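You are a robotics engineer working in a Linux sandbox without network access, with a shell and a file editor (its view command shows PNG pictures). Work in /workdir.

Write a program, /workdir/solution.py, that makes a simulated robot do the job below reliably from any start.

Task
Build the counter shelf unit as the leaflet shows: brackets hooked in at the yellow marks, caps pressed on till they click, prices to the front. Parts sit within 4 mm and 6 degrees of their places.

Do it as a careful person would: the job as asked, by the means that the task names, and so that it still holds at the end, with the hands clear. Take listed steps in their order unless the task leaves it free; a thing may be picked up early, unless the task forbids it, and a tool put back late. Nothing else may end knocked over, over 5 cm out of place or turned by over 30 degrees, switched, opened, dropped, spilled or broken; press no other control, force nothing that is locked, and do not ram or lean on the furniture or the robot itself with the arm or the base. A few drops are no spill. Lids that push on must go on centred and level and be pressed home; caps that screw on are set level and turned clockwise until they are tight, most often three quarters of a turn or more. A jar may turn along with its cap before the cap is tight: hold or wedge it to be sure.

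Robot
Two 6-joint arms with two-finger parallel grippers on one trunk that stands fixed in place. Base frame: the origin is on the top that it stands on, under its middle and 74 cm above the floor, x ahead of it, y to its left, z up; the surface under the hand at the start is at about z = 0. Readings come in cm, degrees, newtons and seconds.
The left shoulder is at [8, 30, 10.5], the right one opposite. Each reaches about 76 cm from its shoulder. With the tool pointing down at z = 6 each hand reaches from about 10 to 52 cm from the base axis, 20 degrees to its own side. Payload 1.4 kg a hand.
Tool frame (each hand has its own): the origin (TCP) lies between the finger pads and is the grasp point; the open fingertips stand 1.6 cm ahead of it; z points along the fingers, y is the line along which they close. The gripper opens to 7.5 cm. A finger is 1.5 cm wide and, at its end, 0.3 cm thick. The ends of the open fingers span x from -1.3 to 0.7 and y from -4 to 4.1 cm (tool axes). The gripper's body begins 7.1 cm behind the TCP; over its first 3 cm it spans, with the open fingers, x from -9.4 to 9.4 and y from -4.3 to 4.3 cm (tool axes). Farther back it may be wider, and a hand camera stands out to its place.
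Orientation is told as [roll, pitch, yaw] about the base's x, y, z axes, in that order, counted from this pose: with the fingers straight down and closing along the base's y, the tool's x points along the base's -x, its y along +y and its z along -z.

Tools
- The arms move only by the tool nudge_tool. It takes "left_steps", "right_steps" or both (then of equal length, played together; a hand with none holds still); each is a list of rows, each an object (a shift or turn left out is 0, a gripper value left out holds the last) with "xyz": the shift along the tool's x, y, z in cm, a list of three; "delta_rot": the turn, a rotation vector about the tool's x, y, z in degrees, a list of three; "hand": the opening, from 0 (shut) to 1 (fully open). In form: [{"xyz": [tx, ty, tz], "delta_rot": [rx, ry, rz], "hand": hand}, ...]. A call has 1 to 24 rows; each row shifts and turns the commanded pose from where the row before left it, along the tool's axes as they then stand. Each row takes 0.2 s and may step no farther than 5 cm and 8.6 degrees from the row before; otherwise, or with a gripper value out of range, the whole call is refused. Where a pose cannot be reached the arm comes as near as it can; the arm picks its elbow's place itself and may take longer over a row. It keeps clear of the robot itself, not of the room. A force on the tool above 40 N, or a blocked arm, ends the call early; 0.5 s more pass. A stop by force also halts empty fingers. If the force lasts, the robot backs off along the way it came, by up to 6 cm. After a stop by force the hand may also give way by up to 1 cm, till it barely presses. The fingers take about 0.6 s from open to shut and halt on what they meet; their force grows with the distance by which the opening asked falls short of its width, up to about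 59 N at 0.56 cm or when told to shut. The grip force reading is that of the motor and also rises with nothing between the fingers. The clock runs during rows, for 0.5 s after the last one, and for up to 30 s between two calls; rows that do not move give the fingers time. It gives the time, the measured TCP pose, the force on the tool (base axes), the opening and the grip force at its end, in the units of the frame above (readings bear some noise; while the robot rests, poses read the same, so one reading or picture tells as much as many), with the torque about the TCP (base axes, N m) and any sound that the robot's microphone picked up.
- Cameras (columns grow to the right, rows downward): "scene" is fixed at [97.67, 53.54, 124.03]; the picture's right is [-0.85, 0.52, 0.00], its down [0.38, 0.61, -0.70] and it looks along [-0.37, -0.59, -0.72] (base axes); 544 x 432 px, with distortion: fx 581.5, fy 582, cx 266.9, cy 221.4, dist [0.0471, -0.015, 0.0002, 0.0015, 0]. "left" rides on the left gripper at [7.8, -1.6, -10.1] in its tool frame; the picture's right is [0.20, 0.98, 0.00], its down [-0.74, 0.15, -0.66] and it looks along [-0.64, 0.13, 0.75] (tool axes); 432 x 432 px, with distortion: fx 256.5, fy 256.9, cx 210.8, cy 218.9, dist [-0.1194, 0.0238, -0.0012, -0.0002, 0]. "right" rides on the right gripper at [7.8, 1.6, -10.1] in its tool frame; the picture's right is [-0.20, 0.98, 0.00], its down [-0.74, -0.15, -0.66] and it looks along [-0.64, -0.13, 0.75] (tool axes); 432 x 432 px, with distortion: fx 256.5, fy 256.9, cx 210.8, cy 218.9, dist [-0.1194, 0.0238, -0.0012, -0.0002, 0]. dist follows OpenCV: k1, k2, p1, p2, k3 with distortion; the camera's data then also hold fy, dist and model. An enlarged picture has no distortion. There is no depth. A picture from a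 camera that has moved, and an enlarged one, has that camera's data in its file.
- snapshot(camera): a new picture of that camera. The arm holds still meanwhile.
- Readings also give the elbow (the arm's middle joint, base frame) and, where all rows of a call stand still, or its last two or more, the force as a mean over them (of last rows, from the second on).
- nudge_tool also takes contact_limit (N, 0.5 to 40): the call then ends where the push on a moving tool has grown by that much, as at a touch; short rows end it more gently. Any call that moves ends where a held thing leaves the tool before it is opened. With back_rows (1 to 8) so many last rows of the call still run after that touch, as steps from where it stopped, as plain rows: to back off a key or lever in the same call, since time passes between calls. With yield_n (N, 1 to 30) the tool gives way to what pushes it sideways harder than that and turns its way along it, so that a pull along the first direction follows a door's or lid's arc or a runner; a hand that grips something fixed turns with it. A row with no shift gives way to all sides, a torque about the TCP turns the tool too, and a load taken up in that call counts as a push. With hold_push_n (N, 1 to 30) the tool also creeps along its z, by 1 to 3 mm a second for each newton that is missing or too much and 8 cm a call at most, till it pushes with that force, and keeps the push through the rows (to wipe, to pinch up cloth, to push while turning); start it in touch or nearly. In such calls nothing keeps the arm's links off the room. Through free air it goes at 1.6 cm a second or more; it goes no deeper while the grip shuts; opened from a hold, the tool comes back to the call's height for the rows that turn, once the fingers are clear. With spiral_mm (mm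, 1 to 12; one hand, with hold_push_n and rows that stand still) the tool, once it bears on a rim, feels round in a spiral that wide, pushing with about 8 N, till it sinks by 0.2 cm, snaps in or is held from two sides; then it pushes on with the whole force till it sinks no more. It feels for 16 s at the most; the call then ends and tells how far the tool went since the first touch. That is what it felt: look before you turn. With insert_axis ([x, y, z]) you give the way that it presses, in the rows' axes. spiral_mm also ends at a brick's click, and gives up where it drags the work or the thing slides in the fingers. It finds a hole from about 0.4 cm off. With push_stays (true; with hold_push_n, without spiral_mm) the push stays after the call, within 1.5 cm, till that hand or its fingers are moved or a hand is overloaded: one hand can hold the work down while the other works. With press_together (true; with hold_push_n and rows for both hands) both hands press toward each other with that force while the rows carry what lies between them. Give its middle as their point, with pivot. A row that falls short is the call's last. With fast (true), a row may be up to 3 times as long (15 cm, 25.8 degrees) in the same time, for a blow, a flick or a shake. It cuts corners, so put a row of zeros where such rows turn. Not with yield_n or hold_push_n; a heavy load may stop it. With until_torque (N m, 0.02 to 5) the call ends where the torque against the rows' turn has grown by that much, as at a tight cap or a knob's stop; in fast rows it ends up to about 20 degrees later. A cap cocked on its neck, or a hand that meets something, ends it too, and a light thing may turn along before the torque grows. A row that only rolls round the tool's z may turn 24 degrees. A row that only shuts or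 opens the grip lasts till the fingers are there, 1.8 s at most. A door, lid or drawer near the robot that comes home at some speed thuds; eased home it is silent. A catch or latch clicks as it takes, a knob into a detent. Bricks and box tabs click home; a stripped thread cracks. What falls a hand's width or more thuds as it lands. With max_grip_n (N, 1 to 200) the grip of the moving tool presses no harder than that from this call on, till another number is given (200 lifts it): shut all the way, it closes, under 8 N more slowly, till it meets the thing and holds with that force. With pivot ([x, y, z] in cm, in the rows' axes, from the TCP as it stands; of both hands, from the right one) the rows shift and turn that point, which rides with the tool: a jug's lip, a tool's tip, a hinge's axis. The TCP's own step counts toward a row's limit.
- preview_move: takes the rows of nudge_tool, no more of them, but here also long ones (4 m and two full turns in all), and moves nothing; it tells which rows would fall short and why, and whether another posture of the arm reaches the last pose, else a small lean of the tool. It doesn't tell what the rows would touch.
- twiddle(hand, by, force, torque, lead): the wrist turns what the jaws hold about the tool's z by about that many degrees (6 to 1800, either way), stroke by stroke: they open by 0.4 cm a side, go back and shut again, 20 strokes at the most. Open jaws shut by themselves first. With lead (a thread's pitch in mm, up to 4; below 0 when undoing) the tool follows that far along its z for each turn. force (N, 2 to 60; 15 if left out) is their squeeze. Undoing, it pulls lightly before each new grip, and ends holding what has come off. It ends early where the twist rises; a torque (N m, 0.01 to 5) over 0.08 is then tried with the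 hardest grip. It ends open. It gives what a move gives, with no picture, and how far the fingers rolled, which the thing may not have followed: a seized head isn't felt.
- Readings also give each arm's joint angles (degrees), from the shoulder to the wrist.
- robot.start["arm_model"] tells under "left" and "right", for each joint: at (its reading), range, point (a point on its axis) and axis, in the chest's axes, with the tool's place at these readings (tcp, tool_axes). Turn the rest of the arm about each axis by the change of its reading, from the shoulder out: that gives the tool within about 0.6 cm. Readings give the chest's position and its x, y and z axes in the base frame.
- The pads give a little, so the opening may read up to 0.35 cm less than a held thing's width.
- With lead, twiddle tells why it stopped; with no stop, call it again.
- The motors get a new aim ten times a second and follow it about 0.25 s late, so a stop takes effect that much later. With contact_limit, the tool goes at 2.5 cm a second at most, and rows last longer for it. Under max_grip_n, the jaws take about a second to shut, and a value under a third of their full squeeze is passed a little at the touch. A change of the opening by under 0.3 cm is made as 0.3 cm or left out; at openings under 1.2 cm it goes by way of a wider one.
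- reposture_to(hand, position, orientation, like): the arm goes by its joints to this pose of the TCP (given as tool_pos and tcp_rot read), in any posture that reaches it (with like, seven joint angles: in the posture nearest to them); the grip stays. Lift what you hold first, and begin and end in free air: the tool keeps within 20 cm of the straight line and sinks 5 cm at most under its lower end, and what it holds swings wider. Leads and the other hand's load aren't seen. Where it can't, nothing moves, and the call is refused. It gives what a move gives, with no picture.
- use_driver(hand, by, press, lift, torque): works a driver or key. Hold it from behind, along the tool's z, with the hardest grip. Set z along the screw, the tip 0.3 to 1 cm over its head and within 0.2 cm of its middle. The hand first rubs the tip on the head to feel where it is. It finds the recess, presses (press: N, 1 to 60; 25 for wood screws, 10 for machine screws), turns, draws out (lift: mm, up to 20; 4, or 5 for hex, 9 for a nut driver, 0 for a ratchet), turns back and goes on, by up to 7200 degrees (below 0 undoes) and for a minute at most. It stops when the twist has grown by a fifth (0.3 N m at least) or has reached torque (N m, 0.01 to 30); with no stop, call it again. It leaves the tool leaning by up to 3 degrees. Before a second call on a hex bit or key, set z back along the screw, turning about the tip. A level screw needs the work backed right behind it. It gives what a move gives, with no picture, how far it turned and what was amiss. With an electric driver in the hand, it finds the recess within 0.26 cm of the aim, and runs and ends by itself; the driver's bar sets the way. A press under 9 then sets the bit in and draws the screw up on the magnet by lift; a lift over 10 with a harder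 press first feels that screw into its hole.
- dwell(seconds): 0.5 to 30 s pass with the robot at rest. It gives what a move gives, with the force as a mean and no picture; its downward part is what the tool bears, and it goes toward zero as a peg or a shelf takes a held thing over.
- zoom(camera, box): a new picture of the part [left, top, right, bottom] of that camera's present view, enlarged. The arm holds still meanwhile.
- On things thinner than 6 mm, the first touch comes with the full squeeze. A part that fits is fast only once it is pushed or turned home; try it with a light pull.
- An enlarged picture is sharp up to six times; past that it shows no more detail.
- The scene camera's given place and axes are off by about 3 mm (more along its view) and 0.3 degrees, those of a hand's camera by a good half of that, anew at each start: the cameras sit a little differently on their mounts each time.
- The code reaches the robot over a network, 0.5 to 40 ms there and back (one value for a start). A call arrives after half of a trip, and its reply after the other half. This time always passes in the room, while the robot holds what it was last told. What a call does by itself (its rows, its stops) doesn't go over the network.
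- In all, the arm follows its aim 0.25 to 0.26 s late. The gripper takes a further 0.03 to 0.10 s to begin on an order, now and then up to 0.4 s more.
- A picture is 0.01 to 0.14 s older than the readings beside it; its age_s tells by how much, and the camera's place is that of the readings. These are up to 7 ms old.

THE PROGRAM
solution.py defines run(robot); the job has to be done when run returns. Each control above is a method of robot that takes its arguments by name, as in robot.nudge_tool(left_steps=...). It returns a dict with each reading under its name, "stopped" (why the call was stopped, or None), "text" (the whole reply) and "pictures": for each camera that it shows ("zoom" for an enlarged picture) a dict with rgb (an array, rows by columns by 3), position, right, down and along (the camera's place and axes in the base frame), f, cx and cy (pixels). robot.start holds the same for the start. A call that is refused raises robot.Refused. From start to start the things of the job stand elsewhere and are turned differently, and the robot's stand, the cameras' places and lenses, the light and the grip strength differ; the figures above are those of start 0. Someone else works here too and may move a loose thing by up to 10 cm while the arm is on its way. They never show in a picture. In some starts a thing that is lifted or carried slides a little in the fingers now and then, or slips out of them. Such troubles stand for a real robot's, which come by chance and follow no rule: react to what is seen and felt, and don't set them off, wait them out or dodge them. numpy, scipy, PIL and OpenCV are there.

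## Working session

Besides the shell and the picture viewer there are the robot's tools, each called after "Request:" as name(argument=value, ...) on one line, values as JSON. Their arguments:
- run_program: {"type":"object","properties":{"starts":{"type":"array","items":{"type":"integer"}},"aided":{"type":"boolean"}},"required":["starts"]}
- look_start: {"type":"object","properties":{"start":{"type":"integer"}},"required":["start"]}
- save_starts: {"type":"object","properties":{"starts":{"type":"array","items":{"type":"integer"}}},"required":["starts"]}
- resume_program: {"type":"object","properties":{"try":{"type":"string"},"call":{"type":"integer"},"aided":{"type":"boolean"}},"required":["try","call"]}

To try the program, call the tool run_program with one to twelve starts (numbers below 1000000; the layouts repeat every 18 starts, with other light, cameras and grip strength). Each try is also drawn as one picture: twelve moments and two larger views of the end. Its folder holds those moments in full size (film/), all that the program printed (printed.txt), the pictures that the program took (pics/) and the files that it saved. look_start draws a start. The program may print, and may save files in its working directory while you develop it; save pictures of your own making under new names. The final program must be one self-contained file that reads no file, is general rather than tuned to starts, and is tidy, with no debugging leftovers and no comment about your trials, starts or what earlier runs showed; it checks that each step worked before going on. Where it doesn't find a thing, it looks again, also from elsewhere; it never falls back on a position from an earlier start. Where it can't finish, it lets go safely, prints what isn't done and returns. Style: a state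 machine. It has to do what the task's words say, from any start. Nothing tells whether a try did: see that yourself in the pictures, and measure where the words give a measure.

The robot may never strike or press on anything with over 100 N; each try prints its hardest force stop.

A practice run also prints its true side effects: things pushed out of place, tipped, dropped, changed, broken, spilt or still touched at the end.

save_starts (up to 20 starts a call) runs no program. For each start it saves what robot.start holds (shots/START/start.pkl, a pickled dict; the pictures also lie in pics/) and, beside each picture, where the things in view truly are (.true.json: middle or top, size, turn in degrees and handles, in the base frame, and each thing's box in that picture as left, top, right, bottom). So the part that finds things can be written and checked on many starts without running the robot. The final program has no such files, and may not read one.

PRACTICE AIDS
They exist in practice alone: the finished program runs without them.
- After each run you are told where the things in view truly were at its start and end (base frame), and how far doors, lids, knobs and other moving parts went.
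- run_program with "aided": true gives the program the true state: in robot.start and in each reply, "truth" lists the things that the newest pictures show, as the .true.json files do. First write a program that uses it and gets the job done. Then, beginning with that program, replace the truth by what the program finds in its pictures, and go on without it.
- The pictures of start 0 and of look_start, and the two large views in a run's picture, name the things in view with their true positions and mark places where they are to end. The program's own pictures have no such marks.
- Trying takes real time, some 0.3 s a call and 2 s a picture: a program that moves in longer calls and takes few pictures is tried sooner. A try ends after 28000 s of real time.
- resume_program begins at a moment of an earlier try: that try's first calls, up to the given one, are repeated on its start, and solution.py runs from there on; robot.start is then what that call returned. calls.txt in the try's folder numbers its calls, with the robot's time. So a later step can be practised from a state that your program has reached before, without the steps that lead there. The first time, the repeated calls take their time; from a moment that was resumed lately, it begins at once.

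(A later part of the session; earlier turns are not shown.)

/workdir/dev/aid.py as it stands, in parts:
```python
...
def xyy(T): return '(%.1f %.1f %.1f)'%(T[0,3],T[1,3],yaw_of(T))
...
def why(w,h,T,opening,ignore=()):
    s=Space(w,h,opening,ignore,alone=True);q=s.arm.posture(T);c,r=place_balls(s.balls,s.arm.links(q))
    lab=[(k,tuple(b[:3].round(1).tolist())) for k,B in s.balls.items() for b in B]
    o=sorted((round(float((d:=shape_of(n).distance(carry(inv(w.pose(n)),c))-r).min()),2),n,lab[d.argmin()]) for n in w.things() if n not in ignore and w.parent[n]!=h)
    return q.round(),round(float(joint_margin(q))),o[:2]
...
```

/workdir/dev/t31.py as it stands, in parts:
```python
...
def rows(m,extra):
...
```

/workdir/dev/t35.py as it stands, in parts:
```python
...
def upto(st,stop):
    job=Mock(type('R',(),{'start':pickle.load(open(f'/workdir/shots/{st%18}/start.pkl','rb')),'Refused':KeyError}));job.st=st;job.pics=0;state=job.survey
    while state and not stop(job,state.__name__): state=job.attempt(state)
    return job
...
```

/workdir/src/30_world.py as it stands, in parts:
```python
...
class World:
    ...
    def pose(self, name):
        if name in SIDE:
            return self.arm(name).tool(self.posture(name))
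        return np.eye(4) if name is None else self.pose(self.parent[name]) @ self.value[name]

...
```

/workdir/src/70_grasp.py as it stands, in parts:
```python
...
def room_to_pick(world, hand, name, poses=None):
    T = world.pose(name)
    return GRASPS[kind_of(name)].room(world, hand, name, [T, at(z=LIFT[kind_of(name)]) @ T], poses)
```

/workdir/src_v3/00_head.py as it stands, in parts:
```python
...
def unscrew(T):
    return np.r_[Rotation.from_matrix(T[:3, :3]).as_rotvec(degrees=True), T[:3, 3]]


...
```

```bash
cd /workdir; cat src/70_grasp.py src/72_pass.py src/78_eyes.py; cat tmp/m2.txt | uniq | sed 's/\.0//g' | tail -4
```

```text
# ---------------------------------------------------------------- where the parts go and how to hold them

def hook_way(z):
    return [(3.0, 0, z + 0.9), (1.15, 0, z + 0.9), (1.3, 0, z)]


# In the leaflet's order: what bears each part, and its way in the bearers' axes: in free air, just entered, seated.
UPRIGHTS = ('upright 1', 'upright 2')
STEPS = {
    **{f'upright {k + 1}': (('base',), [(-6.2, y, 5.7), (-6.2, y, 3.2), (-6.2, y, 0.6)]) for k, y in enumerate((-11, 11))},
    **{f'panel {k + 1}': (UPRIGHTS, [(-0.76, 0, 26.6), (-0.76, 0, 24.4), (-0.76, 0, 4.48 + 7 * k)]) for k in range(3)},
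    **{f'cap {k + 1}': ((UPRIGHTS[k],), [(0, 0, 27.5), (0, 0, 26.15), (0, 0, 26)]) for k in range(2)},
}
for tier, height in ((1, 10.26), (2, 22.26)):
    STEPS.update({f'bracket {2 * tier - 1 + k}': ((UPRIGHTS[k],), hook_way(height)) for k in range(2)})
    STEPS[f'shelf {tier}'] = (f'bracket {2 * tier - 1}', f'bracket {2 * tier}'), [(5.6, 0, 1.9), (5.35, 0, 0.1), (5.33, 0, 0)]
    STEPS[f'rail {tier}'] = (f'shelf {tier}',), [(4.98, 0, 5.6), (4.98, 0, 3.7), (4.98, 0, 3.35)]

LIFT = {'upright': 6, 'panel': 7.5, 'cap': 3, 'bracket': 4, 'shelf': 4, 'rail': 4}
WIDTHS = {'base': (4.5, 27, 5), 'rack': (25, 5, 4), 'upright': (2.6, 2.8, 27), 'panel': (0.3, 20.4, 7), 'cap': (2.95, 2.95, 1.5),
          'bracket': (12, 0.3, 2.14), 'shelf': (0.25, 0.25, 0.25), 'rail': (0.92, 23.6, 2.6)}  # between the pads, along each axis
SYMMETRY = {'panel': (0, 180), 'cap': range(0, 360, 15)}


def way_of(world, name):
    """The poses that a part goes through to its seat, as its bearers now stand."""
    bearers, offsets = STEPS[name]
    poses = [world.pose(bearer) for bearer in bearers]
    if len(poses) == 1:
        return np.array([poses[0] @ at(*offset) for offset in offsets])
    ends = zip(carry(poses[0], offsets), carry(poses[1], offsets))
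    return np.array([axes_pose((a + b) / 2, np.cross(unit(b - a), UP), unit(b - a), UP) for a, b in ends])


def sits_right(world, name, leeway=1.0):
    miss = unscrew(inv(way_of(world, name)[-1]) @ world.pose(name))
    return norm(miss[3:]) < 0.35 * leeway and norm(miss[:2 if name.startswith('cap') else 3]) < 5 * leeway


PAD = at(0.1, 0, 0.9)  # the middle of the pads, in the tool's axes


def pinches(points, yaws, tilts, roll=0):
    return [(*point, roll, yaw, tilt) for point in points for yaw in yaws for tilt in tilts]


class Grasps:
    """Tool poses in a part's axes: the pads at a point, the fingers rolled about x, turned about z and then tilted."""

    def __init__(self, kind, best, rows):
        shape, rows = SHAPES[kind], np.array(rows, float)
        poses = turn(0, rows[:, 3]) @ turn(2, rows[:, 4]) @ turn(1, -rows[:, 5]) @ DOWN
        poses[:, :3, 3] = rows[:, :3]
        self.kind, self.turns, poses = kind, turn(2, np.array(SYMMETRY.get(kind, [0]))), poses @ inv(PAD)
        bodies = [hand_balls('right', self.opening(T))[:-2 * len(FINGER)] for T in poses]
        clear = [(shape.distance(carry(T, body[:, :3])) - body[:, 3]).min() > 0.5 for T, body in zip(poses, bodies)]
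        self.poses, self.rows = poses[clear], rows[clear]
        self.flaw = 0.004 * norm(self.rows[:, :3] - best) ** 2 + 0.0005 * np.abs(self.rows[:, 5]) + 0.003 * self.rows[:, 3]

    def width(self, grasps):
        return np.array(WIDTHS[self.kind])[np.abs(grasps[..., :3, 1]).argmax(-1)]

    def opening(self, grasps):
        return np.clip(1.3 * self.width(grasps) + 0.8, 1.5, 7.5)

    def room(self, world, hand, name, way, poses=None):
        """For each grasp, the room that the arm has along a way of the part, and the part's best turn about its own axis."""
        poses = self.poses if poses is None else poses
        gaps, openings = np.zeros((len(poses), len(self.turns))), self.opening(poses)
        for opening in set(openings):
            ways = np.array(way) @ self.turns[:, None] @ poses[openings == opening, None, None]
            gaps[openings == opening] = Space(world, hand, opening, [name], alone=True).room(ways)
        return gaps.max(1), self.turns[gaps.argmax(1)]


ALL_ROUND = range(-180, 180, 10)
GRASPS = {kind: Grasps(kind, *family) for kind, family in {
    'base': ((-6.24, 0, 3.7), pinches([(-6.24, y, 3.7) for y in (-11.5, -8, -4, 0, 4, 8, 11.5)], (90, 270), range(-60, 61, 10))),
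    'rack': ((0, 8.17, 3.3), pinches([(x, 8.17, 3.3) for x in range(-9, 10, 3)], (0, 180), range(-30, 31, 15))),
    'upright': ((0, 0, 12), pinches([(0, 0, z) for z in (10, 14, 18, 22)], (0, 90, 180, 270), range(-110, 111, 10))),
    'panel': ((0, 0, 5.7), pinches([(0, y, 5.7) for y in np.r_[-7.5:-5.5:0.25, -5:9]], (270,), range(-60, 71, 5))),
    'cap': ((0, 0, 1), pinches([(0, 0, 1.0)], (0,), range(-45, 61, 5))),
    'bracket': ((5, 0, -2), pinches([(x, 0, -0.8) for x in (2.5, 4, 6, 7, 8, 9, 10)] + [(2.5, 0, -2.5), (4, 0, -2.5), (5.3, 0, -2.4),
                                    (6.5, 0, -2), (2, 0, -4.2)], (0, 180), ALL_ROUND) + pinches([(10.7, 0, -0.47)], (0, 180), ALL_ROUND, 90)),
    'shelf': ((4.98, 0, 1.4), pinches([(4.98, y, 1.4) for y in range(-8, 9, 2)], (90, 270), range(-50, 66, 5))),
    'rail': ((0, 0, 0), pinches([(0, y, -0.2) for y in range(-8, 9, 2)], (90, 270), range(-50, 66, 5))),
}.items()}


def room_to_fit(world, hand, name, poses=None):
    start, entered, seat = way_of(world, name)
    way = [start] + [between(seat, entered, share) for share in np.arange(0, 1, 8 / norm((seat - entered)[:3, 3]))]
    return GRASPS[kind_of(name)].room(world, hand, name, way, poses)


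def room_to_pick(world, hand, name, poses=None):
    T = world.pose(name)
    return GRASPS[kind_of(name)].room(world, hand, name, [T, at(z=LIFT[kind_of(name)]) @ T], poses)


# ---------------------------------------------------------------- passing a part from hand to hand

PASSING_COST = 0.3


def cramp(room):
    """The cost of working with so little room."""
    return np.where(room > 0.1, np.exp(-2 * np.maximum(room, 0)), np.inf)


def passing_costs(grasps, hand, own, others):
    """The cost of passing a part from each of this hand's grasps to each of the other hand's."""
    mine, theirs = ([place_balls({0: hand_balls(h, grasps.opening(T))}, [T]) for T in poses]
                    for h, poses in ((hand, own), (OTHER[hand], others)))
    centres, radii = map(np.concatenate, zip(*mine))
    gaps = [((cdist(centres, balls[0]) - balls[1]).min(1) - radii).reshape(len(own), -1).min(1) for balls in theirs]
    return cramp(np.array(gaps).T - 0.3) + PASSING_COST


class Outlook:
    """For each hand and grasp, the cost of bringing a part to its seat with up to two passes between the hands."""

    def __init__(self, world, name, breadth):
        self.grasps = GRASPS[kind_of(name)]
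        self.costs = {hand: cramp(room_to_fit(world, hand, name)[0]) + self.grasps.flaw for hand in SIDE}
        for _ in range(2):
            self.costs = {hand: np.minimum(costs, self.passes(hand, self.grasps.poses, breadth)[1].min(1) + self.grasps.flaw)
                          for hand, costs in self.costs.items()}

    def passes(self, hand, own, count):
        """The other hand's best grasps, and the cost of going on by them from each of these."""
        best = np.argsort(self.costs[OTHER[hand]] + RNG.uniform(0, 0.3, len(self.grasps.poses)))[:count]
        turns = self.grasps.turns[:2]
        others = np.concatenate(turns[:, None] @ self.grasps.poses[best])
        return others, passing_costs(self.grasps, hand, own, others) + np.tile(self.costs[OTHER[hand]][best], len(turns))


def meeting_pose(world, name, grasp):
    """A pose of the held part, in free air, at which the other hand can take it by that grasp, or None."""
    giver, grasps, count = world.parent[name], GRASPS[kind_of(name)], 40000
    poses, middles = random_turns(count), RNG.uniform((20, -25, 14), (50, 25, 50), (count, 3))
    poses[:, :3, 3] = middles - poses[:, :3, :3] @ shape_of(name).middle
    holds = {giver: inv(world.value[name]), OTHER[giver]: grasp}
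    ways = {hand: poses[:, None] @ np.array([T, T @ at(z=-5)]) for hand, T in holds.items()}
    postures = {hand: world.arm(hand).posture(way) for hand, way in ways.items()}
    ease = np.min([joint_margin(q).min(1) for q in postures.values()], 0)
    best = np.argsort(0.2 * middles[:, 2] - np.minimum(ease, 20))[:200]
    room = np.min([Space(world, hand, grasps.opening(holds[hand]), [name] * (hand != giver), alone=True).room(way[best], 4)
                   for hand, way in ways.items()], 0)
    for k in best[room > max(room.max() - 1, 1.5)]:
        (a, a_radii), (b, b_radii) = (
            place_balls(arm_balls(hand, grasps.opening(holds[hand])), world.arm(hand).links(q[k, 0])) for hand, q in postures.items())
        both = a_radii[:, None] + b_radii
        if (cdist(a, b) - both - 1.5 * (both > 5)).min() > 0.3:
            return poses[k]
    return None


# ---------------------------------------------------------------- finding and measuring things

REST = {'right': np.array([-15, -20, 80, 60, 0, 0.0]), 'left': np.array([40, -20, 80, 60, 0, 0.0])}
SURROUNDINGS = ('leaflet', 'pole', 'mount', 'clutter', 'wall')
STANCE = {'cap': (0.45, spread(0.2, 0, 0.4, 0.15))}  # height and doubt of loose parts


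def corners_of(world, names):
    return np.concatenate([carry(world.pose(name), shape_of(name).bounds) for name in names])


def around(points, margin):
    return (np.reshape(points, (-1, 1, 3)) + box(*[(-margin, margin)] * 3)).reshape(-1, 3)


class Eyes(Rig):
    """What the cameras can tell of a thing."""

    def kit(self):
        return [name for name in self.world.things() if kind_of(name) not in SURROUNDINGS]

    def lies_loose(self, name):
        return name in STEPS and self.world.parent[name] is None

    def rest(self, hand):
        if np.abs(self.world.posture(hand) - REST[hand]).max() > 6:
            self.travel(hand, REST[hand])

    def doubt_arm(self, hand, size):
        self.world.loosen(hand + ' zeros', 0.7 * size * ZEROS_SPREAD)
        self.world.loosen(hand + ' play', 2 * size * PLAY)

    def doubt_all(self, size):
        """Doubt where the scene's camera and all that it has measured stand to the arms."""
        names = [name for name in self.world.things() if self.world.parent[name] is None and name in ['leaflet'] + self.kit()]
        self.world.loosen_together(names + ['scene camera'], size * spread(0, 0.6, 1.0, 0))

    def align(self, view):
        """Fit a view to the kit. For a hand's camera, that tells where the arm truly is."""
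        hand = view.camera.split()[0]
        doubts = (self.doubt_arm, [(hand, size) for size in (0, 0.3, 1)], 0.75) if hand in SIDE else ()
        return self.kit() and recognise(self.world, [view], self.kit(), (), *doubts)

    def look(self, name, cameras, points=None, size=1.0):
        """Measure a thing anew, with those around it. It may have slid on its seat, or slid or swung between the pads."""
        world, holder = self.world, self.world.parent[name]
        points = around(corners_of(world, [name]), 1.5) if points is None else points
        views = [self.zoom(camera, points) for camera in cameras]
        others = [other for other in self.kit() if other != name]
        for other in others:
            world.loosen(other, spread(0.03, 0.05, 0.015, 0.01))

        def doubt(own, arms=0, shoved=0, slip=np.eye(4)):
            for hand in SIDE.keys() & cameras:
                self.doubt_arm(hand, arms)
            for other in self.kit():
                world.loosen(other, shoved * spread(0, 2, 0.6, 0) * (world.parent[other] is None))
            if holder in SIDE:
                world.value[name] = slip @ world.value[name]
                world.loosen(name, own * np.array([0.5, 2, 0.5, 0.2, 0.02, 0.2]), world.pose(holder) @ PAD)
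            else:
                world.loosen(name, own * spread(0.3, 0.5, 0.15, 0.12 if self.lies_loose(name) else 0.03))

        slips = [at(*-length * unit(world.pose(holder)[2, :3] * (1, 0, 1))) for length in (1, 2, 3)]
        slips += [PAD @ turn(1, sign * swing) @ inv(PAD) for swing in range(12, 97, 12) for sign in (-1, 1)]
        rounds = [(size,), (3.5,), (size, 0.3), (size, 0, 1)], [(3, 0, 0, slip) for slip in slips if holder in SIDE]
        if not any(recognise(world, views, [name], others, doubt, guesses) for guesses in rounds):
            raise Trouble(f'the {name} is not where it was thought to be')

    def watch(self, hand, points, way):
        """Bring a hand's camera to where it adds most to the other cameras' sight of some points, clear of the other tool's way."""
        trial, busy = copy.deepcopy(self.world), OTHER[hand]
        options = postures_to_see(trial, hand, points.mean(0), (14, 36), 2)
        gaps = np.full(len(options), 3.0)

        def suppose(arm, q):
            trial.joints[arm] = q - trial.give(arm, q)

        def sight(camera):
            T, lens = trial.pose(camera + ' camera'), self.lens[camera]
            rays = unit(points - T[:3, 3])
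            seen = ~trial.hidden(T[:3, 3], points) & lens.shows(lens.pixels(carry(inv(T), points)), 20)
            return seen[:, None, None] * (np.eye(3) - rays[:, :, None] * rays[:, None])

        def haze(q):
            suppose(hand, q)
            return np.trace(inv(known + sight(hand)).sum(0))

        for T in way[::-1]:
            suppose(busy, trial.arm(busy).posture(T))
            gaps = np.minimum(gaps, Space(trial, hand).clearance(options, 3))
        known = 0.15 * np.eye(3) + 0.5 * (sight('scene') + sight(busy))
        for q in sorted(options[gaps > max(gaps.max() - 0.5, 1.2)][:100], key=haze)[:3]:
            with contextlib.suppress(Trouble):
                self.travel(hand, q)
                break

    def search(self, camera, members, middle, span):
        """Search one camera's view for the first of the members, on which the others ride, and take up the best match."""
        name, best = next(iter(members)), (0, None)
        height, doubt = STANCE.get(kind_of(name), (0, spread(0, 2, 0.5, 0)))
        wide = self.zoom(camera, middle + box((-span, span), (-span, span), (0,)))
        self.align(wide)
        options = likely_poses(self.world, wide, members, [at(z=height)], middle, span, 7)
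        for score, T in options:
            if score < max(0.35, 0.75 * options[0][0] * bool(best[1])):
                break
            close = self.zoom(camera, around(np.concatenate([carry(T @ home, shape_of(part).bounds) for part, home in members.items()]), 2))
            trial = copy.deepcopy(self.world)
            for part, home in members.items():
                trial.put(part, home, spread(0.7, 0.3, 0.05, 0.02), name)
            trial.put(name, T, doubt * (1 if self.kit() else 2.5))
            share = fit(trial, [close], members)[0]
            merit = share + score / 5 + (standing_out(trial, close, name) if name in STEPS else 0)
            apart = all(norm((trial.pose(name) - trial.pose(other))[:3, 3]) > 2 for other in self.kit() if kind_of(other) == kind_of(name))
            if apart and share > (0.6 if name == 'leaflet' else 0.7) and merit > best[0]:
                best = merit, trial
        if best[1]:
            vars(self.world).update(vars(best[1]))
        return best[1] is not None

    def find(self, members, middle, span, tries=4):
        """Search with the scene's camera and, if that fails, with the nearer hand's from several sides."""
        hand = 'left' if middle[1] > 0 else 'right'
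        for k in range(tries):
            if k:
                options = postures_to_see(self.world, hand, middle, (35, 60), floor=32)
                self.travel(hand, options[RNG.integers(len(options))])
            if any(self.search(camera, members, middle, span) for camera in ['scene'] + [hand] * bool(k)):
                return True
        return False

    def find_kit(self):
        """Find whatever is not known yet. The table beyond the rack may bear other things, so the arms keep high there."""
        world, camera = self.world, self.world.pose('scene camera')
        everywhere = camera[:3, 3] - camera[:3, 2] * camera[2, 3] / camera[2, 2], 55
        for name in ('rack', 'base', 'tray', 'board', 'cap 1', 'cap 2', 'leaflet'):
            members = {name: np.eye(4), **{part: T for part, (holder, T) in HOMES.items() if holder == name}}
            region = (carry(world.pose('tray'), (5, 5, 0)), 20) if name.startswith('cap') else everywhere
            if name not in world.value and not self.find(members, *region) and name != 'leaflet':
                raise Trouble(f'the {name} cannot be found')
        world.put('clutter', at(*world.pose('rack')[:2, 3] + (0, 35)), np.zeros(6))

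    def find_again(self, name, tries):
        """Search round a thing's last place. If it is not found, what was known of it stands."""
        world, T = self.world, self.world.pose(name)
        members = {part: inv(T) @ world.pose(part) for part in [name] + world.riders(name)}
        known = {part: world.value.pop(part) for part in members}
        try:
            return self.find(members, T[:3, 3], 14, tries)
        finally:
            world.value = {**known, **world.value}

    def take_stock(self):
        """Check that the things on the table are where they were, and find again those that are not."""
        world = self.world
        view = self.zoom('scene', corners_of(world, self.kit()))
        for name in [name for name in self.kit() if world.parent[name] is None]:
            outline = Outline(world, view, [name] + world.riders(name), 3)
            if len(outline.points) > 10:
                places, weights = view.steps_across(outline.pixels, outline.normals, 3)
                if ((weights * (np.abs(places) < 1.2)).max(1) > 0.15).mean() < 0.55:
                    self.find_again(name, 1)
11 rR(47 0.1 0) bL(22 0 0) site(18 -0 0) rL(38.3 0.1 0) []
13 rR(46.9 -10.3 0) bR(22 0 0) site(17.9 -0 0) rR(38.2 -10.3 0) []
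14 rL(47 5.1 0) bL(22 0 0) site(18 0 0) s2:inf rL(38.3 5.1 -0) []
15 rR(47 0.1 0) bL(22 0 0) site(18 0 0) rL(38.3 0.1 0) []
```

```bash
cd /workdir; cat dev/t37.py dev/t35.py; cat dev/mock.py; cat sol
```

```text
from t35 import *
Mock.calibrate=lambda s:(setattr(s,'rack_home',s.world.pose('rack')),s.clear_way)[1]
s0=Hands.slider
def slider(s,name,way,*a):
    r=s0(s,name,way,*a);L.append('%s%s%s'%(name[0],r[0][0].upper(),xyy(way[r[2]-1])));return r
Hands.slider=slider
def pick(s):
    w=s.world;L.append('site'+xyy(w.pose('base')))
    for n in STEPS:
        if FULL:
            o=Outlook(w,n,50);c,k=min(((cramp(room_to_pick(w,h,x)[0])+o.costs[h]).min(),x) for h in SIDE for x in s.todo if kind_of(x)==kind_of(n));w.swap(n,k)
            if c>.9: L.append('%s%s:%.1f'%(n[0],n[-1],c))
        w.put(n,inv(w.pose('base'))@way_of(w,n)[-1],np.zeros(6),'base');s.todo.pop(0)
    for h in SIDE: w.joints[h]=REST[h]
    return s.return_rack
Mock.pick=pick
Mock.travel=lambda s,h,q:s.follow(h,[q],[np.zeros(6)],0)
import mock;mock.print=lambda *a:None
FULL=sys.argv[1]=='f'
for st in map(int,sys.argv[2:]):
    L=[];j=upto(st,lambda j,s:False);print(st,*L,j.faults,flush=True)
from mock import *
def upto(st,stop):
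    job=Mock(type('R',(),{'start':pickle.load(open(f'/workdir/shots/{st%18}/start.pkl','rb')),'Refused':KeyError}));job.st=st;job.pics=0;state=job.survey
    while state and not stop(job,state.__name__): state=job.attempt(state)
    return job
if __name__=='__main__':
    j=upto(7,lambda j,s:s=='clear_way');w=j.world;print(xyy(w.pose('rack')),way_to_site(w)[0])
    for h in SIDE:
        for P in RACK_SHOVES: print(h,why(w,h,w.pose('rack')@P,5,['rack']))
    s0=Hands.slider
    def slider(s,name,way,poses):
        r=s0(s,name,way,poses);print(name,xyy(way[0]),len(way),r[0],r[2],xyy(way[r[2]-1]),(r[1]@PAD)[:3,3]);return r
    Hands.slider=slider
    j=upto(12,lambda j,s:s=='pick')
# development only: the plan run through without physics or pictures
import sys,lib,traceback
from aid import *
lib.fit=lambda *a,**k:np.ones(2)
class Mock(Job):
    rows=0
    def anchor(s,h,q): s.world.joints[h]=s.order[h]=q
    def play(s,h,P):
        s.rows+=len(P)+2.5;q=s.aim;s.world.joints[h]=s.order[h]=np.clip(q-s.world.give(h,q-s.world.give(h,q)),LOW+.5,HIGH-.5)
    def follow(s,h,path,*a,**k):
        s.aim=path[-1];f=[x.name for x in traceback.extract_stack()]
        if 'slide' not in f and 'survey' not in f and f[-4]!='back_up':
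            g=Space(s.world,h,ignore=s.world.riders(h)).gap(path).min()
            if g<0: s.hits.append('%s/%s %s %.1f'%(f[2],f[3],s.todo[:1],g))
        return Job.follow(s,h,path,*a,**k)
    def grip(s,h,o): s.world.opening[h]=o
    def take_hold(s,h,name,g): s.world.opening[h]=GRASPS[kind_of(name)].width(g)
    def zoom(s,*a,**k): s.pics+=1
    snapshot=zoom
    def align(s,*a,**k): return True
    def take_stock(s): pass
    def call(s,*a,**k): pass
    def seat(s): s.clicked=True;return Job.seat(s)
    def find_kit(s):
        w=s.world;a,b=np.linalg.eigh(w.cov);w.shift(b@(np.sqrt(a.clip(0))*np.random.default_rng(s.st).normal(size=len(a))));from_truth(w,s.st);s.hits=[]
        print(*(w.value[h+' zeros'].round(1) for h in SIDE))
if __name__=='__main__':
  for st in map(int,sys.argv[1:]):
    job=Mock(type('R',(),{'start':pickle.load(open(f'/workdir/shots/{st%18}/start.pkl','rb')),'Refused':KeyError}));job.st=st;job.pics=0;state=job.survey;t=time.process_time();log=''
    while state:
        log+={'pick':' '+''.join(x[0] for x in ''.join(job.todo[:1]).split()),'hand_over':'+','move_base':'M','clear_way':'C','back_up':'B','return_rack':' R'}.get(state.__name__,'')
        try: state=job.attempt(state)
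        except Trouble as e: log+=f' {[(f.name,f.lineno) for f in traceback.extract_tb(sys.exc_info()[2])][1:]}: {e}';pickle.dump(job.world,open('/workdir/tmp/mock%d.pkl'%st,'wb'));break
    print(st,log,job.faults,job.hits,'| %.0f s, %d pics, cpu %.0f'%(job.rows*.2,job.pics,time.process_time()-t),flush=True)
#!/bin/bash
# usage: sol 'options' ['extra code']
cat > /workdir/solution.py <<F
import sys;sys.path.insert(0,'/workdir/dev')
from har import *
$2
def run(robot):
    sys.stdout=open('log.txt','w',1)
    go(robot,$1)
F
```

```bash
cd /workdir; cat dev/aid.py; cat dev/har.py; cat > dev/t38.py <<'E'
from t35 import *
import mock;mock.print=lambda *a:None
for st in range(18):
    j=upto(st,lambda j,s:s=='calibrate');w=j.world
    print(st,*[n[:4]+xyy(w.pose(n)) for n in ('rack','base','tray','board','leaflet')])
E
python dev/t38.py
```

```text
# development only: a world from the true places
from lib import *
KIND={'shelf unit base':'base','slotted upright':'upright','back panel':'panel','shelf bracket':'bracket','small shelf':'shelf','price rail':'rail','post cap':'cap'}
def truth_things(start):
    out=[]
    for c in ('scene','left','right'):
        for t in json.load(open(f'/workdir/shots/{start%18}/pics/000_{c}.true.json'))['things']:
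            if t['name'] in KIND and not any(u['centre']==t['centre'] for u in out): out.append(t)
    return out
LEAF=[(-1.7,1.9,-1.6),(0,.7,-.5),(-3.3,-1.9,-.7),(1.4,-.5,-.1),(1,-.8,-1.1),(1.1,-1.8,-.2),(-1,2,-3.5),(-1.1,.3,1.2),(3.2,-.6,-1),(1.1,-1.6,1.4),(-2.5,2,-1.9),(-1.3,.6,.3),(-2.6,2.5,4),(-3.1,1.9,-6.7),(-1,-1.1,-2.6),(-1.6,2.9,2.5),(-3,.4,-.5),(-4.3,-1.9,-5.4)]
def from_truth(w,start):
    T={}
    for t in truth_things(start): T.setdefault(KIND[t['name']],[]).append(at(*t['centre'][:2])@turn(2,t['yaw']-90))
    for k in T: T[k].sort(key=lambda M:-M[1,3])
    w.put('base',T['base'][0],spread(0,.3,.05,0))
    w.put('rack',T['panel'][-1]@turn(2,-90)@at(0,9),spread(0,.3,.1,0))
    w.put('tray',T['bracket'][-1]@at(-5,11.35),spread(0,.3,.1,0))
    w.put('board',T['shelf'][0]@at(-6.2),spread(0,.3,.1,0))
    for n,(par,H) in HOMES.items(): w.put(n,H,spread(1,.3,.05,.02),par)
    for k,M in enumerate((T.get('cap',[])*2)[:2]): w.put(f'cap {k+1}',M@at(z=.5),spread(0,0,.1,0))
    K=w.pose('rack')@at(-8.7,-26.6);K=at(*K[:2,3])
    for n,M in dict(leaflet=K@at(-9.5,-36)@at(*LEAF[start%18][:2])@turn(2,LEAF[start%18][2]),pole=at(),clutter=K@at(10,62),wall=at(),**{'mount '+h:flat(RECKONED[h].foot) for h in SIDE}).items(): w.put(n,M,np.zeros(6))
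MID={'base':(0,0,2.55),'upright':(0,0,13.5),'panel':(0,0,3.5),'cap':(0,0,0.8),'bracket':(5,0,-2.3),'shelf':(0,0,0.8),'rail':(0,0,-1.3),'rack':(0,.07,2)}
KIND['panel and post holder']='rack'
def upgrade(w):
    for h in SIDE:
        if h+' foot' not in w.value:
            w.put(h+' foot',RECKONED[h].foot,np.zeros(6));e=w.value.pop(h+' error');s=w.slot.pop(h+' error').start
            w.value[h+' zeros'],w.value[h+' bend']=e[:6],e[6:];w.slot[h+' zeros'],w.slot[h+' bend']=slice(s,s+6),slice(s+6,s+14)
    return w
def kit(w): return [n for n in w.things() if kind_of(n) not in ('leaflet','pole','clutter','wall','mount')]
def lookq(rig,h,space,tgt,dist,rng,n=3000,margin=7,clear=4):
    d=unit(rng.normal(size=(n,3)));d[:,2]=np.abs(d[:,2]);eye=tgt+d*dist
    x=unit(np.cross(d,rng.normal(size=(n,3))));T=np.tile(np.eye(4),(n,1,1));T[:,:3,0]=x;T[:,:3,2]=-d;T[:,:3,1]=np.cross(-d,x);T[:,:3,3]=eye
    q=posture(T@turn(0,-20)@inv(HAND_CAMERA[h]),h);q=q[joint_margin(q)>margin][:200]
    if len(q): q=q[space.clearance(q,clear)>=clear]
    return q
def which(robot):
    p=robot.start['pictures']['scene']['position']
    return min(range(18),key=lambda s:norm(p-pickle.load(open(f'/workdir/shots/{s}/start.pkl','rb'))['pictures']['scene']['position']))
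def world(st):
    s=pickle.load(open(f'/workdir/shots/{st}/start.pkl','rb'));w=Rig(type('R',(),{'start':s})).world;from_truth(w,st);return w
def poly(name,T):
    s=shape_of(name);return carry(T,[(s.low[0],s.low[1],0),(s.high[0],s.low[1],0),(s.high[0],s.high[1],0),(s.low[0],s.high[1],0)])[:,:2]
def draw(w,name='',s=3,way=()):
    im=np.full((75*s,120*s,3),255,np.uint8)
    px=lambda P:np.c_[(25-P[:,1])*s,(65-P[:,0])*s].astype(np.int32)
    for T in way: cv2.polylines(im,[px(poly('base',T))],True,(200,200,255),1,cv2.LINE_AA)
    for n in w.things():
        if n not in('wall','clutter'): cv2.polylines(im,[px(poly(n,w.pose(n)))],True,(0,0,200) if n=='base' else (0,0,0),1,cv2.LINE_AA)
    cv2.fillPoly(im,[px(carry(w.pose('base'),[(-7.5,-12.4,0),(-4.9,-12.4,0),(-4.9,12.4,0),(-7.5,12.4,0)]))],(0,0,200));cv2.putText(im,name,(5,15),0,.45,(200,0,0))
    return im
def xyy(T): return '(%.1f %.1f %.1f)'%(T[0,3],T[1,3],yaw_of(T))
def wrench(rig,h): return np.r_[rig.reply[h+'_contact_force'],rig.reply[h+'_ft_torque']]
def why(w,h,T,opening,ignore=()):
    s=Space(w,h,opening,ignore,alone=True);q=s.arm.posture(T);c,r=place_balls(s.balls,s.arm.links(q))
    lab=[(k,tuple(b[:3].round(1).tolist())) for k,B in s.balls.items() for b in B]
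    o=sorted((round(float((d:=shape_of(n).distance(carry(inv(w.pose(n)),c))-r).min()),2),n,lab[d.argmin()]) for n in w.things() if n not in ignore and w.parent[n]!=h)
    return q.round(),round(float(joint_margin(q))),o[:2]
def built(st,upto,site=None):
    S={}
    for c in 'abcd': S.update(pickle.load(open(f'/workdir/tmp/site{c}.pkl','rb')))
    w=world(st);site=S[st][0] if site is None else site;sh=shifts_needed(w,site[None])[0];w.value['base']=site
    for (n,d),s in zip(ASIDE.items(),sh): w.value[n]=w.value[n]@at(*np.multiply(d,min(s,4)))
    for name in STEPS:
        if name==upto: break
        w.value[name],w.parent[name]=way_of(w,name)[-1],None
    return w
# development harness: logging, checkpoints, resume
import lib
from aid import *
import traceback
OPT=dict(truth=False,stop=lambda job,state:False,fits=True,moves=True,recover=True)
class Count:
    def __init__(s,robot,n): s.__dict__.update(robot=robot,n=n,truth={})
    def __getattr__(s,k):
        f=getattr(s.robot,k)
        if k in('start','Refused'): return f
        def g(**kw):
            s.n+=1;r=f(**kw)
            if k in('zoom','snapshot'):
                t=r.get('truth') or [];s.truth[s.n]=s.__dict__['last']=t if isinstance(t,list) else t.get('things',[])
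            extra=[l[:200] for l in r['text'].split('\n') if l and 'joints allow' not in l and 'stop' not in l[:8] and not l.startswith(('time_s','left_','right_','chest','truth','picture'))] if k not in('zoom','snapshot') else []
            if r['stopped'] or extra: print('  !',s.n,r['stopped'],extra)
            return r
        return g
J=[None]
def f2(v): return ' '.join('%.2f'%x for x in np.ravel(v))
SAID={}
def terr(w,truth):
    E={}
    for t in truth:
        N=[n for n in w.things() if kind_of(n)==KIND.get(t['name'])]
        if N and 'centre' in t:
            D={n:carry(w.pose(n),MID[kind_of(n)])-t['centre'] for n in N};n=min(D,key=lambda n:norm(D[n]))
            if n not in E or norm(D[n])>norm(E[n][0]): E[n]=D[n],t
    return E
def audit(s,truth,name=None):
    for n,(e,t) in terr(s.world,truth).items():
        if norm(e)>(.5 if n==name else .8) and norm(e-SAID.get(n,0))>.5: print('Truth',s.robot.n,n,'in '+str(s.world.parent[n]),'off by',e.round(1),'at',t['centre'],'tilt',t.get('tilt'));SAID[n]=e
        elif norm(e)<.4: SAID.pop(n,None)
def patch():
    fit0,rec0=lib.fit,lib.recognise;S=[]
    def fit(*a,**k): S.append(fit0(*a,**k));return S[-1]
    fs=lambda:' '.join('%.0f/%.0f'%tuple(100*x) if x[1] else '%.0f'%(100*x[0]) for x in S)
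    def recognise(w,views,names,*a,**kw):
        S.clear();w0=copy.deepcopy(w);who=names[0] if len(names)==1 else views[0].camera;before=w.pose(who);ok=rec0(w,views,names,*a,**kw);n=J[0].robot.n
        if OPT.get('quiet') or not S: return ok
        if len(names)==1 or S and ((len(S)>1 and S[0][0]) or 0<S[0][0]<.8) or OPT.get('all'): print('  see',n,who,fs(),'moved '+f2(unscrew(inv(before)@w.pose(who))) if ok else 'FAILED')
        if OPT['fits'] and (len(names)==1 or n<45): tile([overlay(w,v,kit(w),1.3) for v in views],3,'v%03d.jpg'%n)
        return ok
    lib.fit,lib.recognise=fit,recognise
    g0=Rig.glide
    def glide(s,hand,T,*a,**kw):
        r=g0(s,hand,T,*a,**kw);E=s.world.pose(hand)
        if OPT['moves'] and sys._getframe(1).f_code.co_name not in OPT.get('mute',('settle','slide','back_up','let_go','advance','seat')): print('   gl',s.robot.n,sys._getframe(1).f_code.co_name,hand[0],'err',f2((E-T)[:3,3]),'|',f2(T[:3,:3]@unscrew(inv(T)@E)[:3]),'F',wrench(s,hand)[:3].round(),'' if kw.get('push') is None else kw['push'][3:].round(1))
        if sys._getframe(1).f_code.co_name in('advance','seat'): show(s,sys._getframe(1).f_code.co_name[:3])
        return r
    f0=Hands.feel
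    def feel(s,n,g,d,F,W): f0(s,n,g,d,F,W);show(s,'w%.2f'%W)
    Hands.feel=feel
    def show(s,lab):
            n=s.todo[0];print('   ',lab,s.robot.n,'F%.1f'%norm(s.push.get(s.world.parent[n],np.zeros(6))[3:]),'part',f2(unscrew(inv(way_of(s.world,n)[-1])@s.world.pose(n))[[3,4,5]]),'|',' '.join('%.1f'%x for x in unscrew(inv(way_of(s.world,n)[-1])@s.world.pose(n))[:3]))
    Rig.glide=glide
    l0=Eyes.look
    def look(s,name,cameras,points=None,size=1.):
        n=s.robot.n;w=copy.deepcopy(s.world);w.cov=w.cov.astype(np.float32);t=time.process_time()
        try: l0(s,name,cameras,points,size)
        finally: audit(s,[t for k in range(n+1,s.robot.n+1) for t in s.robot.truth.get(k,[])],name);pickle.dump(dict(w=w,name=name,cameras=cameras,size=size,n=n,truth=[s.robot.truth.pop(k,None) for k in range(n+1,s.robot.n+1)],state=sys._getframe(1).f_code.co_name,cpu=time.process_time()-t),open('l%04d.pkl'%n,'wb'))
    Eyes.look=look
    k0=Eyes.take_stock
    def take_stock(s):
        k0(s);audit(s,s.robot.last)
        if s.stage=='calibrate' and s.robot.last:
            E=terr(s.world,s.robot.last);e=np.array([x[0] for x in E.values()]);print('  cal',e.mean(0).round(2),'worst',list(E)[norm(e).argmax()],norm(e).max().round(2))
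            for h in SIDE: print('  cal',h,s.world.value[h+' zeros'].round(1),unscrew(inv(RECKONED[h].foot)@s.world.value[h+' foot']).round(1))
    Eyes.take_stock=take_stock
    p0=Rig.grip
    def grip(s,hand,o):
        p0(s,hand,o)
        if o==0: print('  grip',s.robot.n,hand,s.world.opening[hand],s.reply[hand+'_grasp_force'])
    Rig.grip=grip
    s0=Eyes.search
    def search(s,cam,members,*a):
        S.clear();r=s0(s,cam,members,*a);n=next(iter(members));print('  search',s.robot.n,cam,n,fs()[:60],xyy(s.world.pose(n)) if r else 'NONE');return r
    Eyes.search=search
    r0=Hands.reach
    def reach(s,hand,name,grasp,*a,**k):
        G=GRASPS[kind_of(name)];print('  reach',hand,name,G.rows[np.abs(G.poses-grasp).sum((1,2)).argmin()],s.world.arm(hand).posture(s.world.pose(name)@grasp).round());return r0(s,hand,name,grasp,*a,**k)
    Hands.reach=reach
def key(reply): return 'st_%.1f_%s.pkl'%(reply['time_s'],'_'.join('%.0f'%v for v in reply['right_tool_pos']))
def go(robot,**opt):
    OPT.update(opt);patch()
    if robot.start['time_s']>0:
        f=glob.glob('/workdir/runs/%s/**/c%d_*.pkl'%OPT['resume'],recursive=True);f=sorted(f,key=lambda x:int(x.split('_')[-2]))[OPT.get('nth',-1)]
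        job=Job.__new__(Job);d,name,n=pickle.load(open(f,'rb'));job.__dict__.update(d);job.robot=Count(robot,n);state=getattr(job,OPT.get('state',name))
        print('resumed',f,robot.start['time_s'],job.reply['time_s']);job.take(robot.start)
    else:
        job=Job(Count(robot,0));state=job.survey
        if OPT['truth']: Job.find_kit=lambda s:from_truth(s.world,which(robot))
    J[0]=job;k=0;seen=[]
    if 'first' in OPT: OPT['first'](job)
    while state:
        k+=1;print('==',job.robot.n,state.__name__,job.todo[:1],'t%.0f cpu%.0f'%(job.reply['time_s'],time.process_time()),flush=True)
        d={a:b for a,b in job.__dict__.items() if a!='robot'};d['reply']={a:b for a,b in job.reply.items() if a!='pictures'}
        for v in job.lens.values(): v.rgb=v.image=None
        pickle.dump((d,state.__name__,job.robot.n),open('c%d_%d_%s.pkl'%(job.robot.n,k,state.__name__.replace('_','')),'wb'))
        seen.append((state.__name__,len(job.todo)))
        if OPT['stop'](job,state.__name__): break
        try: state=job.attempt(state) if OPT['recover'] else state()
        except Exception: print('FAILED',[(f.name,f.lineno) for f in traceback.extract_tb(sys.exc_info()[2])][1:],repr(sys.exc_info()[1]));break
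    print('END',job.todo,job.faults)
    if 'last' in OPT: OPT['last'](job)
import sys
0 rack(41.5 -9.9 0.0) base(32.8 -36.5 0.0) tray(45.9 -36.9 0.0) boar(41.5 -65.5 90.0) leaf(21.6 -70.6 -1.6)
1 rack(41.5 -10.4 1.0) base(25.8 -36.4 -91.0) tray(45.4 -37.0 -2.0) boar(41.5 -65.5 90.0) leaf(23.8 -72.4 -0.5)
2 rack(36.5 0.1 0.0) base(27.8 -26.5 0.0) tray(40.9 -26.9 0.0) boar(35.7 -55.5 90.0) leaf(15.0 -64.4 -0.7)
3 rack(31.5 -14.9 0.0) base(22.8 -41.5 0.0) tray(35.9 -41.9 0.0) boar(31.5 -70.5 90.0) leaf(14.7 -78.0 -0.1)
4 rack(36.5 -4.9 0.0) base(27.8 -31.5 0.0) tray(40.4 -31.6 -2.0) boar(36.5 -60.5 90.0) leaf(19.3 -68.3 -1.1)
5 rack(30.8 -14.6 0.0) base(22.8 -41.5 0.0) tray(36.8 -41.1 -3.0) boar(31.5 -70.5 90.0) leaf(13.7 -79.0 -0.2)
6 rack(31.5 -9.9 0.0) base(23.8 -36.1 1.0) tray(35.9 -36.9 0.0) boar(31.5 -65.5 90.0) leaf(12.3 -70.5 -3.5)
7 rack(34.2 -4.8 2.0) base(27.8 -31.5 0.0) tray(40.6 -31.6 -3.0) boar(36.5 -60.5 90.0) leaf(15.8 -67.4 1.2)
8 rack(29.3 -10.4 -1.0) base(22.8 -36.5 0.0) tray(35.9 -36.9 0.0) boar(31.4 -65.5 90.0) leaf(13.8 -73.4 -1.0)
9 rack(36.5 5.1 0.0) base(27.8 -21.5 0.0) tray(40.9 -21.9 0.0) boar(36.5 -50.5 90.0) leaf(19.4 -59.1 1.4)
10 rack(36.5 -4.9 0.0) base(27.4 -31.0 2.0) tray(40.9 -31.9 0.0) boar(36.5 -60.5 90.0) leaf(15.8 -65.5 -1.9)
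11 rack(36.5 0.1 0.0) base(27.8 -26.5 0.0) tray(40.9 -26.9 0.0) boar(36.5 -55.5 90.0) leaf(17.0 -61.9 0.3)
12 rack(31.5 -9.9 0.0) base(22.8 -36.5 0.0) tray(35.9 -36.9 0.0) boar(31.5 -65.5 90.0) leaf(10.7 -70.0 4.0)
13 rack(36.4 -10.3 0.0) base(27.8 -36.5 0.0) tray(40.9 -36.9 0.0) boar(36.5 -65.5 90.0) leaf(15.1 -71.0 -6.7)
14 rack(36.5 5.1 0.0) base(27.8 -21.5 0.0) tray(40.9 -21.9 0.0) boar(36.5 -50.5 90.0) leaf(17.3 -58.6 -2.6)
15 rack(36.5 0.1 0.0) base(27.8 -26.5 0.0) tray(40.9 -26.9 0.0) boar(36.5 -55.5 90.0) leaf(16.7 -59.6 2.5)
16 rack(36.5 -4.9 0.0) base(26.5 -31.3 -1.0) tray(40.0 -32.0 1.0) boar(36.5 -60.5 90.0) leaf(15.3 -67.1 -0.5)
17 rack(38.0 -10.4 0.0) base(27.8 -36.5 0.0) tray(40.9 -36.9 0.0) boar(36.5 -65.5 90.0) leaf(15.5 -74.9 -5.4)
```

```bash
cd /workdir; cat > dev/t38.py <<'E'
from t35 import *
import mock;mock.print=lambda *a:None
for st in (14,9,32,27):
    j=upto(st,lambda j,s:s=='calibrate');w=j.world;w.value['base']=at(18);w.value['rack']=at(10)@w.value['rack']
    print(st,w.value['right zeros'].round(1),unscrew(inv(RECKONED['right'].foot)@w.value['right foot']).round(1))
    for n in ('shelf 1','shelf 2'):
        G=GRASPS['shelf'];r=room_to_pick(w,'right',n)[0];print(n,xyy(w.pose(n)),np.sort(r)[-5:].round(2))
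        for k in np.argsort(r)[-3:]: print('  ',G.rows[k],why(w,'right',w.pose(n)@G.poses[k],1.5,[n]))
E
python dev/t38.py; cat tmp/m2.txt | uniq | sed 's/\.0//g' | tail -4
```

```text
14 [ 0.2  0.1  0.2 -3.4 -0.2 -1.6] [ 0.1 -1.5 -0.  -1.  -0.1 -0.1]
shelf 1 (36.5 -44.3 90.0) [2.22 2.22 2.23 2.23 2.23]
   [  4.98  -4.     1.4    0.   270.    45.  ] (array([-19.,  -0., 137.,   5., -13., -13.]), 38, [(-0.65, 'mount right', (1, (0.0, 0.0, 0.0))), (0.77, 'leaflet', (1, (0.0, 0.0, 0.0)))])
   [  4.98   0.     1.4    0.   270.    45.  ] (array([-23.,  -9., 144.,   7., -15., -15.]), 31, [(-0.65, 'mount right', (1, (0.0, 0.0, 0.0))), (0.67, 'leaflet', (1, (0.0, 0.0, 0.0)))])
   [  4.98  -2.     1.4    0.   270.    45.  ] (array([-21.,  -5., 140.,   6., -14., -14.]), 35, [(-0.65, 'mount right', (1, (0.0, 0.0, 0.0))), (0.72, 'leaflet', (1, (0.0, 0.0, 0.0)))])
shelf 2 (36.5 -56.7 90.0) [-0.51 -0.45 -0.22 -0.17 -0.13]
   [  4.98   8.     1.4    0.    90.   -45.  ] (array([-70.,   2., 147.,  16., -40., 118.]), 0, [(-2.29, 'leaflet', (6, (-8.6, 0.0, -9.6))), (-0.68, 'mount right', (1, (0.0, 0.0, 0.0)))])
   [  4.98  -2.     1.4    0.   270.    -5.  ] (array([-29.,  46.,  64.,  79.,   3., -27.]), 9, [(-0.65, 'mount right', (1, (0.0, 0.0, 0.0))), (-0.16, 'leaflet', (1, (0.0, 0.0, 7.7)))])
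   [  4.98   8.     1.4    0.    90.   -50.  ] (array([-72.,   4., 149.,  10., -45., 118.]), 0, [(-2.91, 'leaflet', (4, (0.0, 0.0, -0.5))), (-0.68, 'mount right', (1, (0.0, 0.0, 0.0)))])
9 [ 0.1 -0.3  0.2  2.   0.4  3.7] [ 0.1 -0.7 -0.   1.3 -0.3 -0.2]
shelf 1 (36.5 -44.3 90.0) [2.25 2.25 2.25 2.25 2.25]
   [  4.98   4.     1.4    0.   270.     0.  ] (array([-17.,  12., 112.,  55.,  -0., -20.]), 33, [(-0.75, 'mount right', (1, (0.0, 0.0, 0.0))), (1.82, 'leaflet', (1, (0.0, 0.0, 0.0)))])
   [  4.98  -4.     1.4    0.   270.     0.  ] (array([-13.,  29.,  90.,  61.,  -0., -17.]), 27, [(-0.75, 'mount right', (1, (0.0, 0.0, 0.0))), (1.94, 'leaflet', (1, (0.0, 0.0, 0.0)))])
   [  4.98  -8.     1.4    0.   270.     0.  ] (array([-12.,  38.,  76.,  66.,  -0., -16.]), 22, [(-0.75, 'mount right', (1, (0.0, 0.0, 0.0))), (1.98, 'leaflet', (1, (0.0, 0.0, 0.0)))])
shelf 2 (36.5 -56.7 90.0) [1.59 1.78 1.82 1.84 2.04]
   [  4.98   2.     1.4    0.   270.    35.  ] (array([-46.,   4., 124.,  24., -24., -44.]), 51, [(-0.76, 'mount right', (1, (0.0, 0.0, 0.0))), (0.98, 'leaflet', (1, (0.0, 0.0, 0.0)))])
   [  4.98   4.     1.4    0.   270.    30.  ] (array([-46.,   4., 123.,  30., -21., -46.]), 52, [(-0.76, 'mount right', (1, (0.0, 0.0, 0.0))), (0.97, 'leaflet', (1, (0.0, 0.0, 0.0)))])
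   [  4.98   2.     1.4    0.   270.    40.  ] (array([-48.,   2., 128.,  19., -28., -44.]), 47, [(-0.76, 'mount right', (1, (0.0, 0.0, 0.0))), (0.94, 'leaflet', (1, (0.0, 0.0, 0.0)))])
32 [-0.6  0.5 -0.5  0.9  1.1  1.3] [ 0.  -1.1 -0.   0.4  0.5 -0.1]
shelf 1 (36.5 -44.3 90.0) [2.25 2.25 2.25 2.25 2.25]
   [  4.98   4.     1.4    0.   270.     0.  ] (array([-17.,  14., 110.,  56.,  -1., -19.]), 32, [(-0.67, 'mount right', (1, (0.0, 0.0, 0.0))), (1.46, 'leaflet', (1, (0.0, 0.0, 0.0)))])
   [  4.98   8.     1.4    0.   270.     0.  ] (array([-20.,   7., 119.,  55.,  -1., -21.]), 33, [(-0.67, 'mount right', (1, (0.0, 0.0, 0.0))), (1.38, 'leaflet', (1, (0.0, 0.0, 0.0)))])
   [  4.98  -6.     1.4    0.   270.     0.  ] (array([-13.,  35.,  80.,  65.,  -1., -15.]), 23, [(-0.67, 'mount right', (1, (0.0, 0.0, 0.0))), (1.6, 'leaflet', (1, (0.0, 0.0, 0.0)))])
shelf 2 (36.5 -56.7 90.0) [0.84 0.85 0.9  0.93 1.03]
   [  4.98   2.     1.4    0.   270.    55.  ] (array([-53.,   1., 139.,   0., -42., -40.]), 36, [(-0.68, 'mount right', (1, (0.0, 0.0, 0.0))), (0.43, 'leaflet', (1, (0.0, 0.0, 0.0)))])
   [  4.98   6.     1.4    0.   270.    35.  ] (array([-51.,   1., 127.,  28., -27., -47.]), 48, [(-0.68, 'mount right', (1, (0.0, 0.0, 0.0))), (0.49, 'leaflet', (1, (0.0, 0.0, 0.0)))])
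   [  4.98   4.     1.4    0.   270.    45.  ] (array([-52.,   0., 133.,  16., -34., -44.]), 42, [(-0.68, 'mount right', (1, (0.0, 0.0, 0.0))), (0.46, 'leaflet', (1, (0.0, 0.0, 0.0)))])
27 [ 0.5 -0.4 -0.2 -1.7 -0.4 -5.6] [ 0.3  0.1 -0.  -0.7  0.2  0.2]
shelf 1 (36.5 -44.3 90.0) [2.25 2.25 2.25 2.25 2.25]
   [  4.98   8.     1.4    0.   270.     0.  ] (array([-19.,   8., 117.,  57.,   1., -13.]), 31, [(-0.37, 'mount right', (1, (0.0, 0.0, 0.0))), (2.25, 'board', (6, (0.3, 0.9, 1.3)))])
   [  4.98   4.     1.4    0.   270.     0.  ] (array([-17.,  16., 107.,  59.,   1., -11.]), 29, [(-0.37, 'mount right', (1, (0.0, 0.0, 0.0))), (2.25, 'board', (6, (0.3, 0.9, 1.3)))])
   [  4.98  -6.     1.4    0.   270.     0.  ] (array([-13.,  37.,  76.,  69.,   1.,  -7.]), 19, [(-0.37, 'mount right', (1, (0.0, 0.0, 0.0))), (2.25, 'board', (6, (0.3, -0.9, 1.3)))])
shelf 2 (36.5 -56.7 90.0) [1.67 1.78 2.04 2.04 2.04]
   [  4.98   4.     1.4    0.   270.    30.  ] (array([-45.,   7., 120.,  33., -20., -35.]), 55, [(-0.37, 'mount right', (1, (0.0, 0.0, 0.0))), (1.59, 'leaflet', (1, (0.0, 0.0, 0.0)))])
   [  4.98   2.     1.4    0.   270.    35.  ] (array([-44.,   7., 121.,  26., -23., -33.]), 54, [(-0.37, 'mount right', (1, (0.0, 0.0, 0.0))), (1.6, 'leaflet', (1, (0.0, 0.0, 0.0)))])
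   [  4.98   2.     1.4    0.   270.    40.  ] (array([-46.,   5., 126.,  21., -27., -33.]), 49, [(-0.37, 'mount right', (1, (0.0, 0.0, 0.0))), (1.56, 'leaflet', (1, (0.0, 0.0, 0.0)))])
13 rR(46.9 -10.3 0) bR(22 0 0) site(17.9 -0 0) rR(38.2 -10.3 0) []
14 rL(47 5.1 0) bL(22 0 0) site(18 0 0) s2:inf rL(38.3 5.1 -0) []
15 rR(47 0.1 0) bL(22 0 0) site(18 0 0) rL(38.3 0.1 0) []
16 rL(47 -4.9 0) bL(22 0 0) site(18 0 0) rL(38.3 -4.9 -0) []
```

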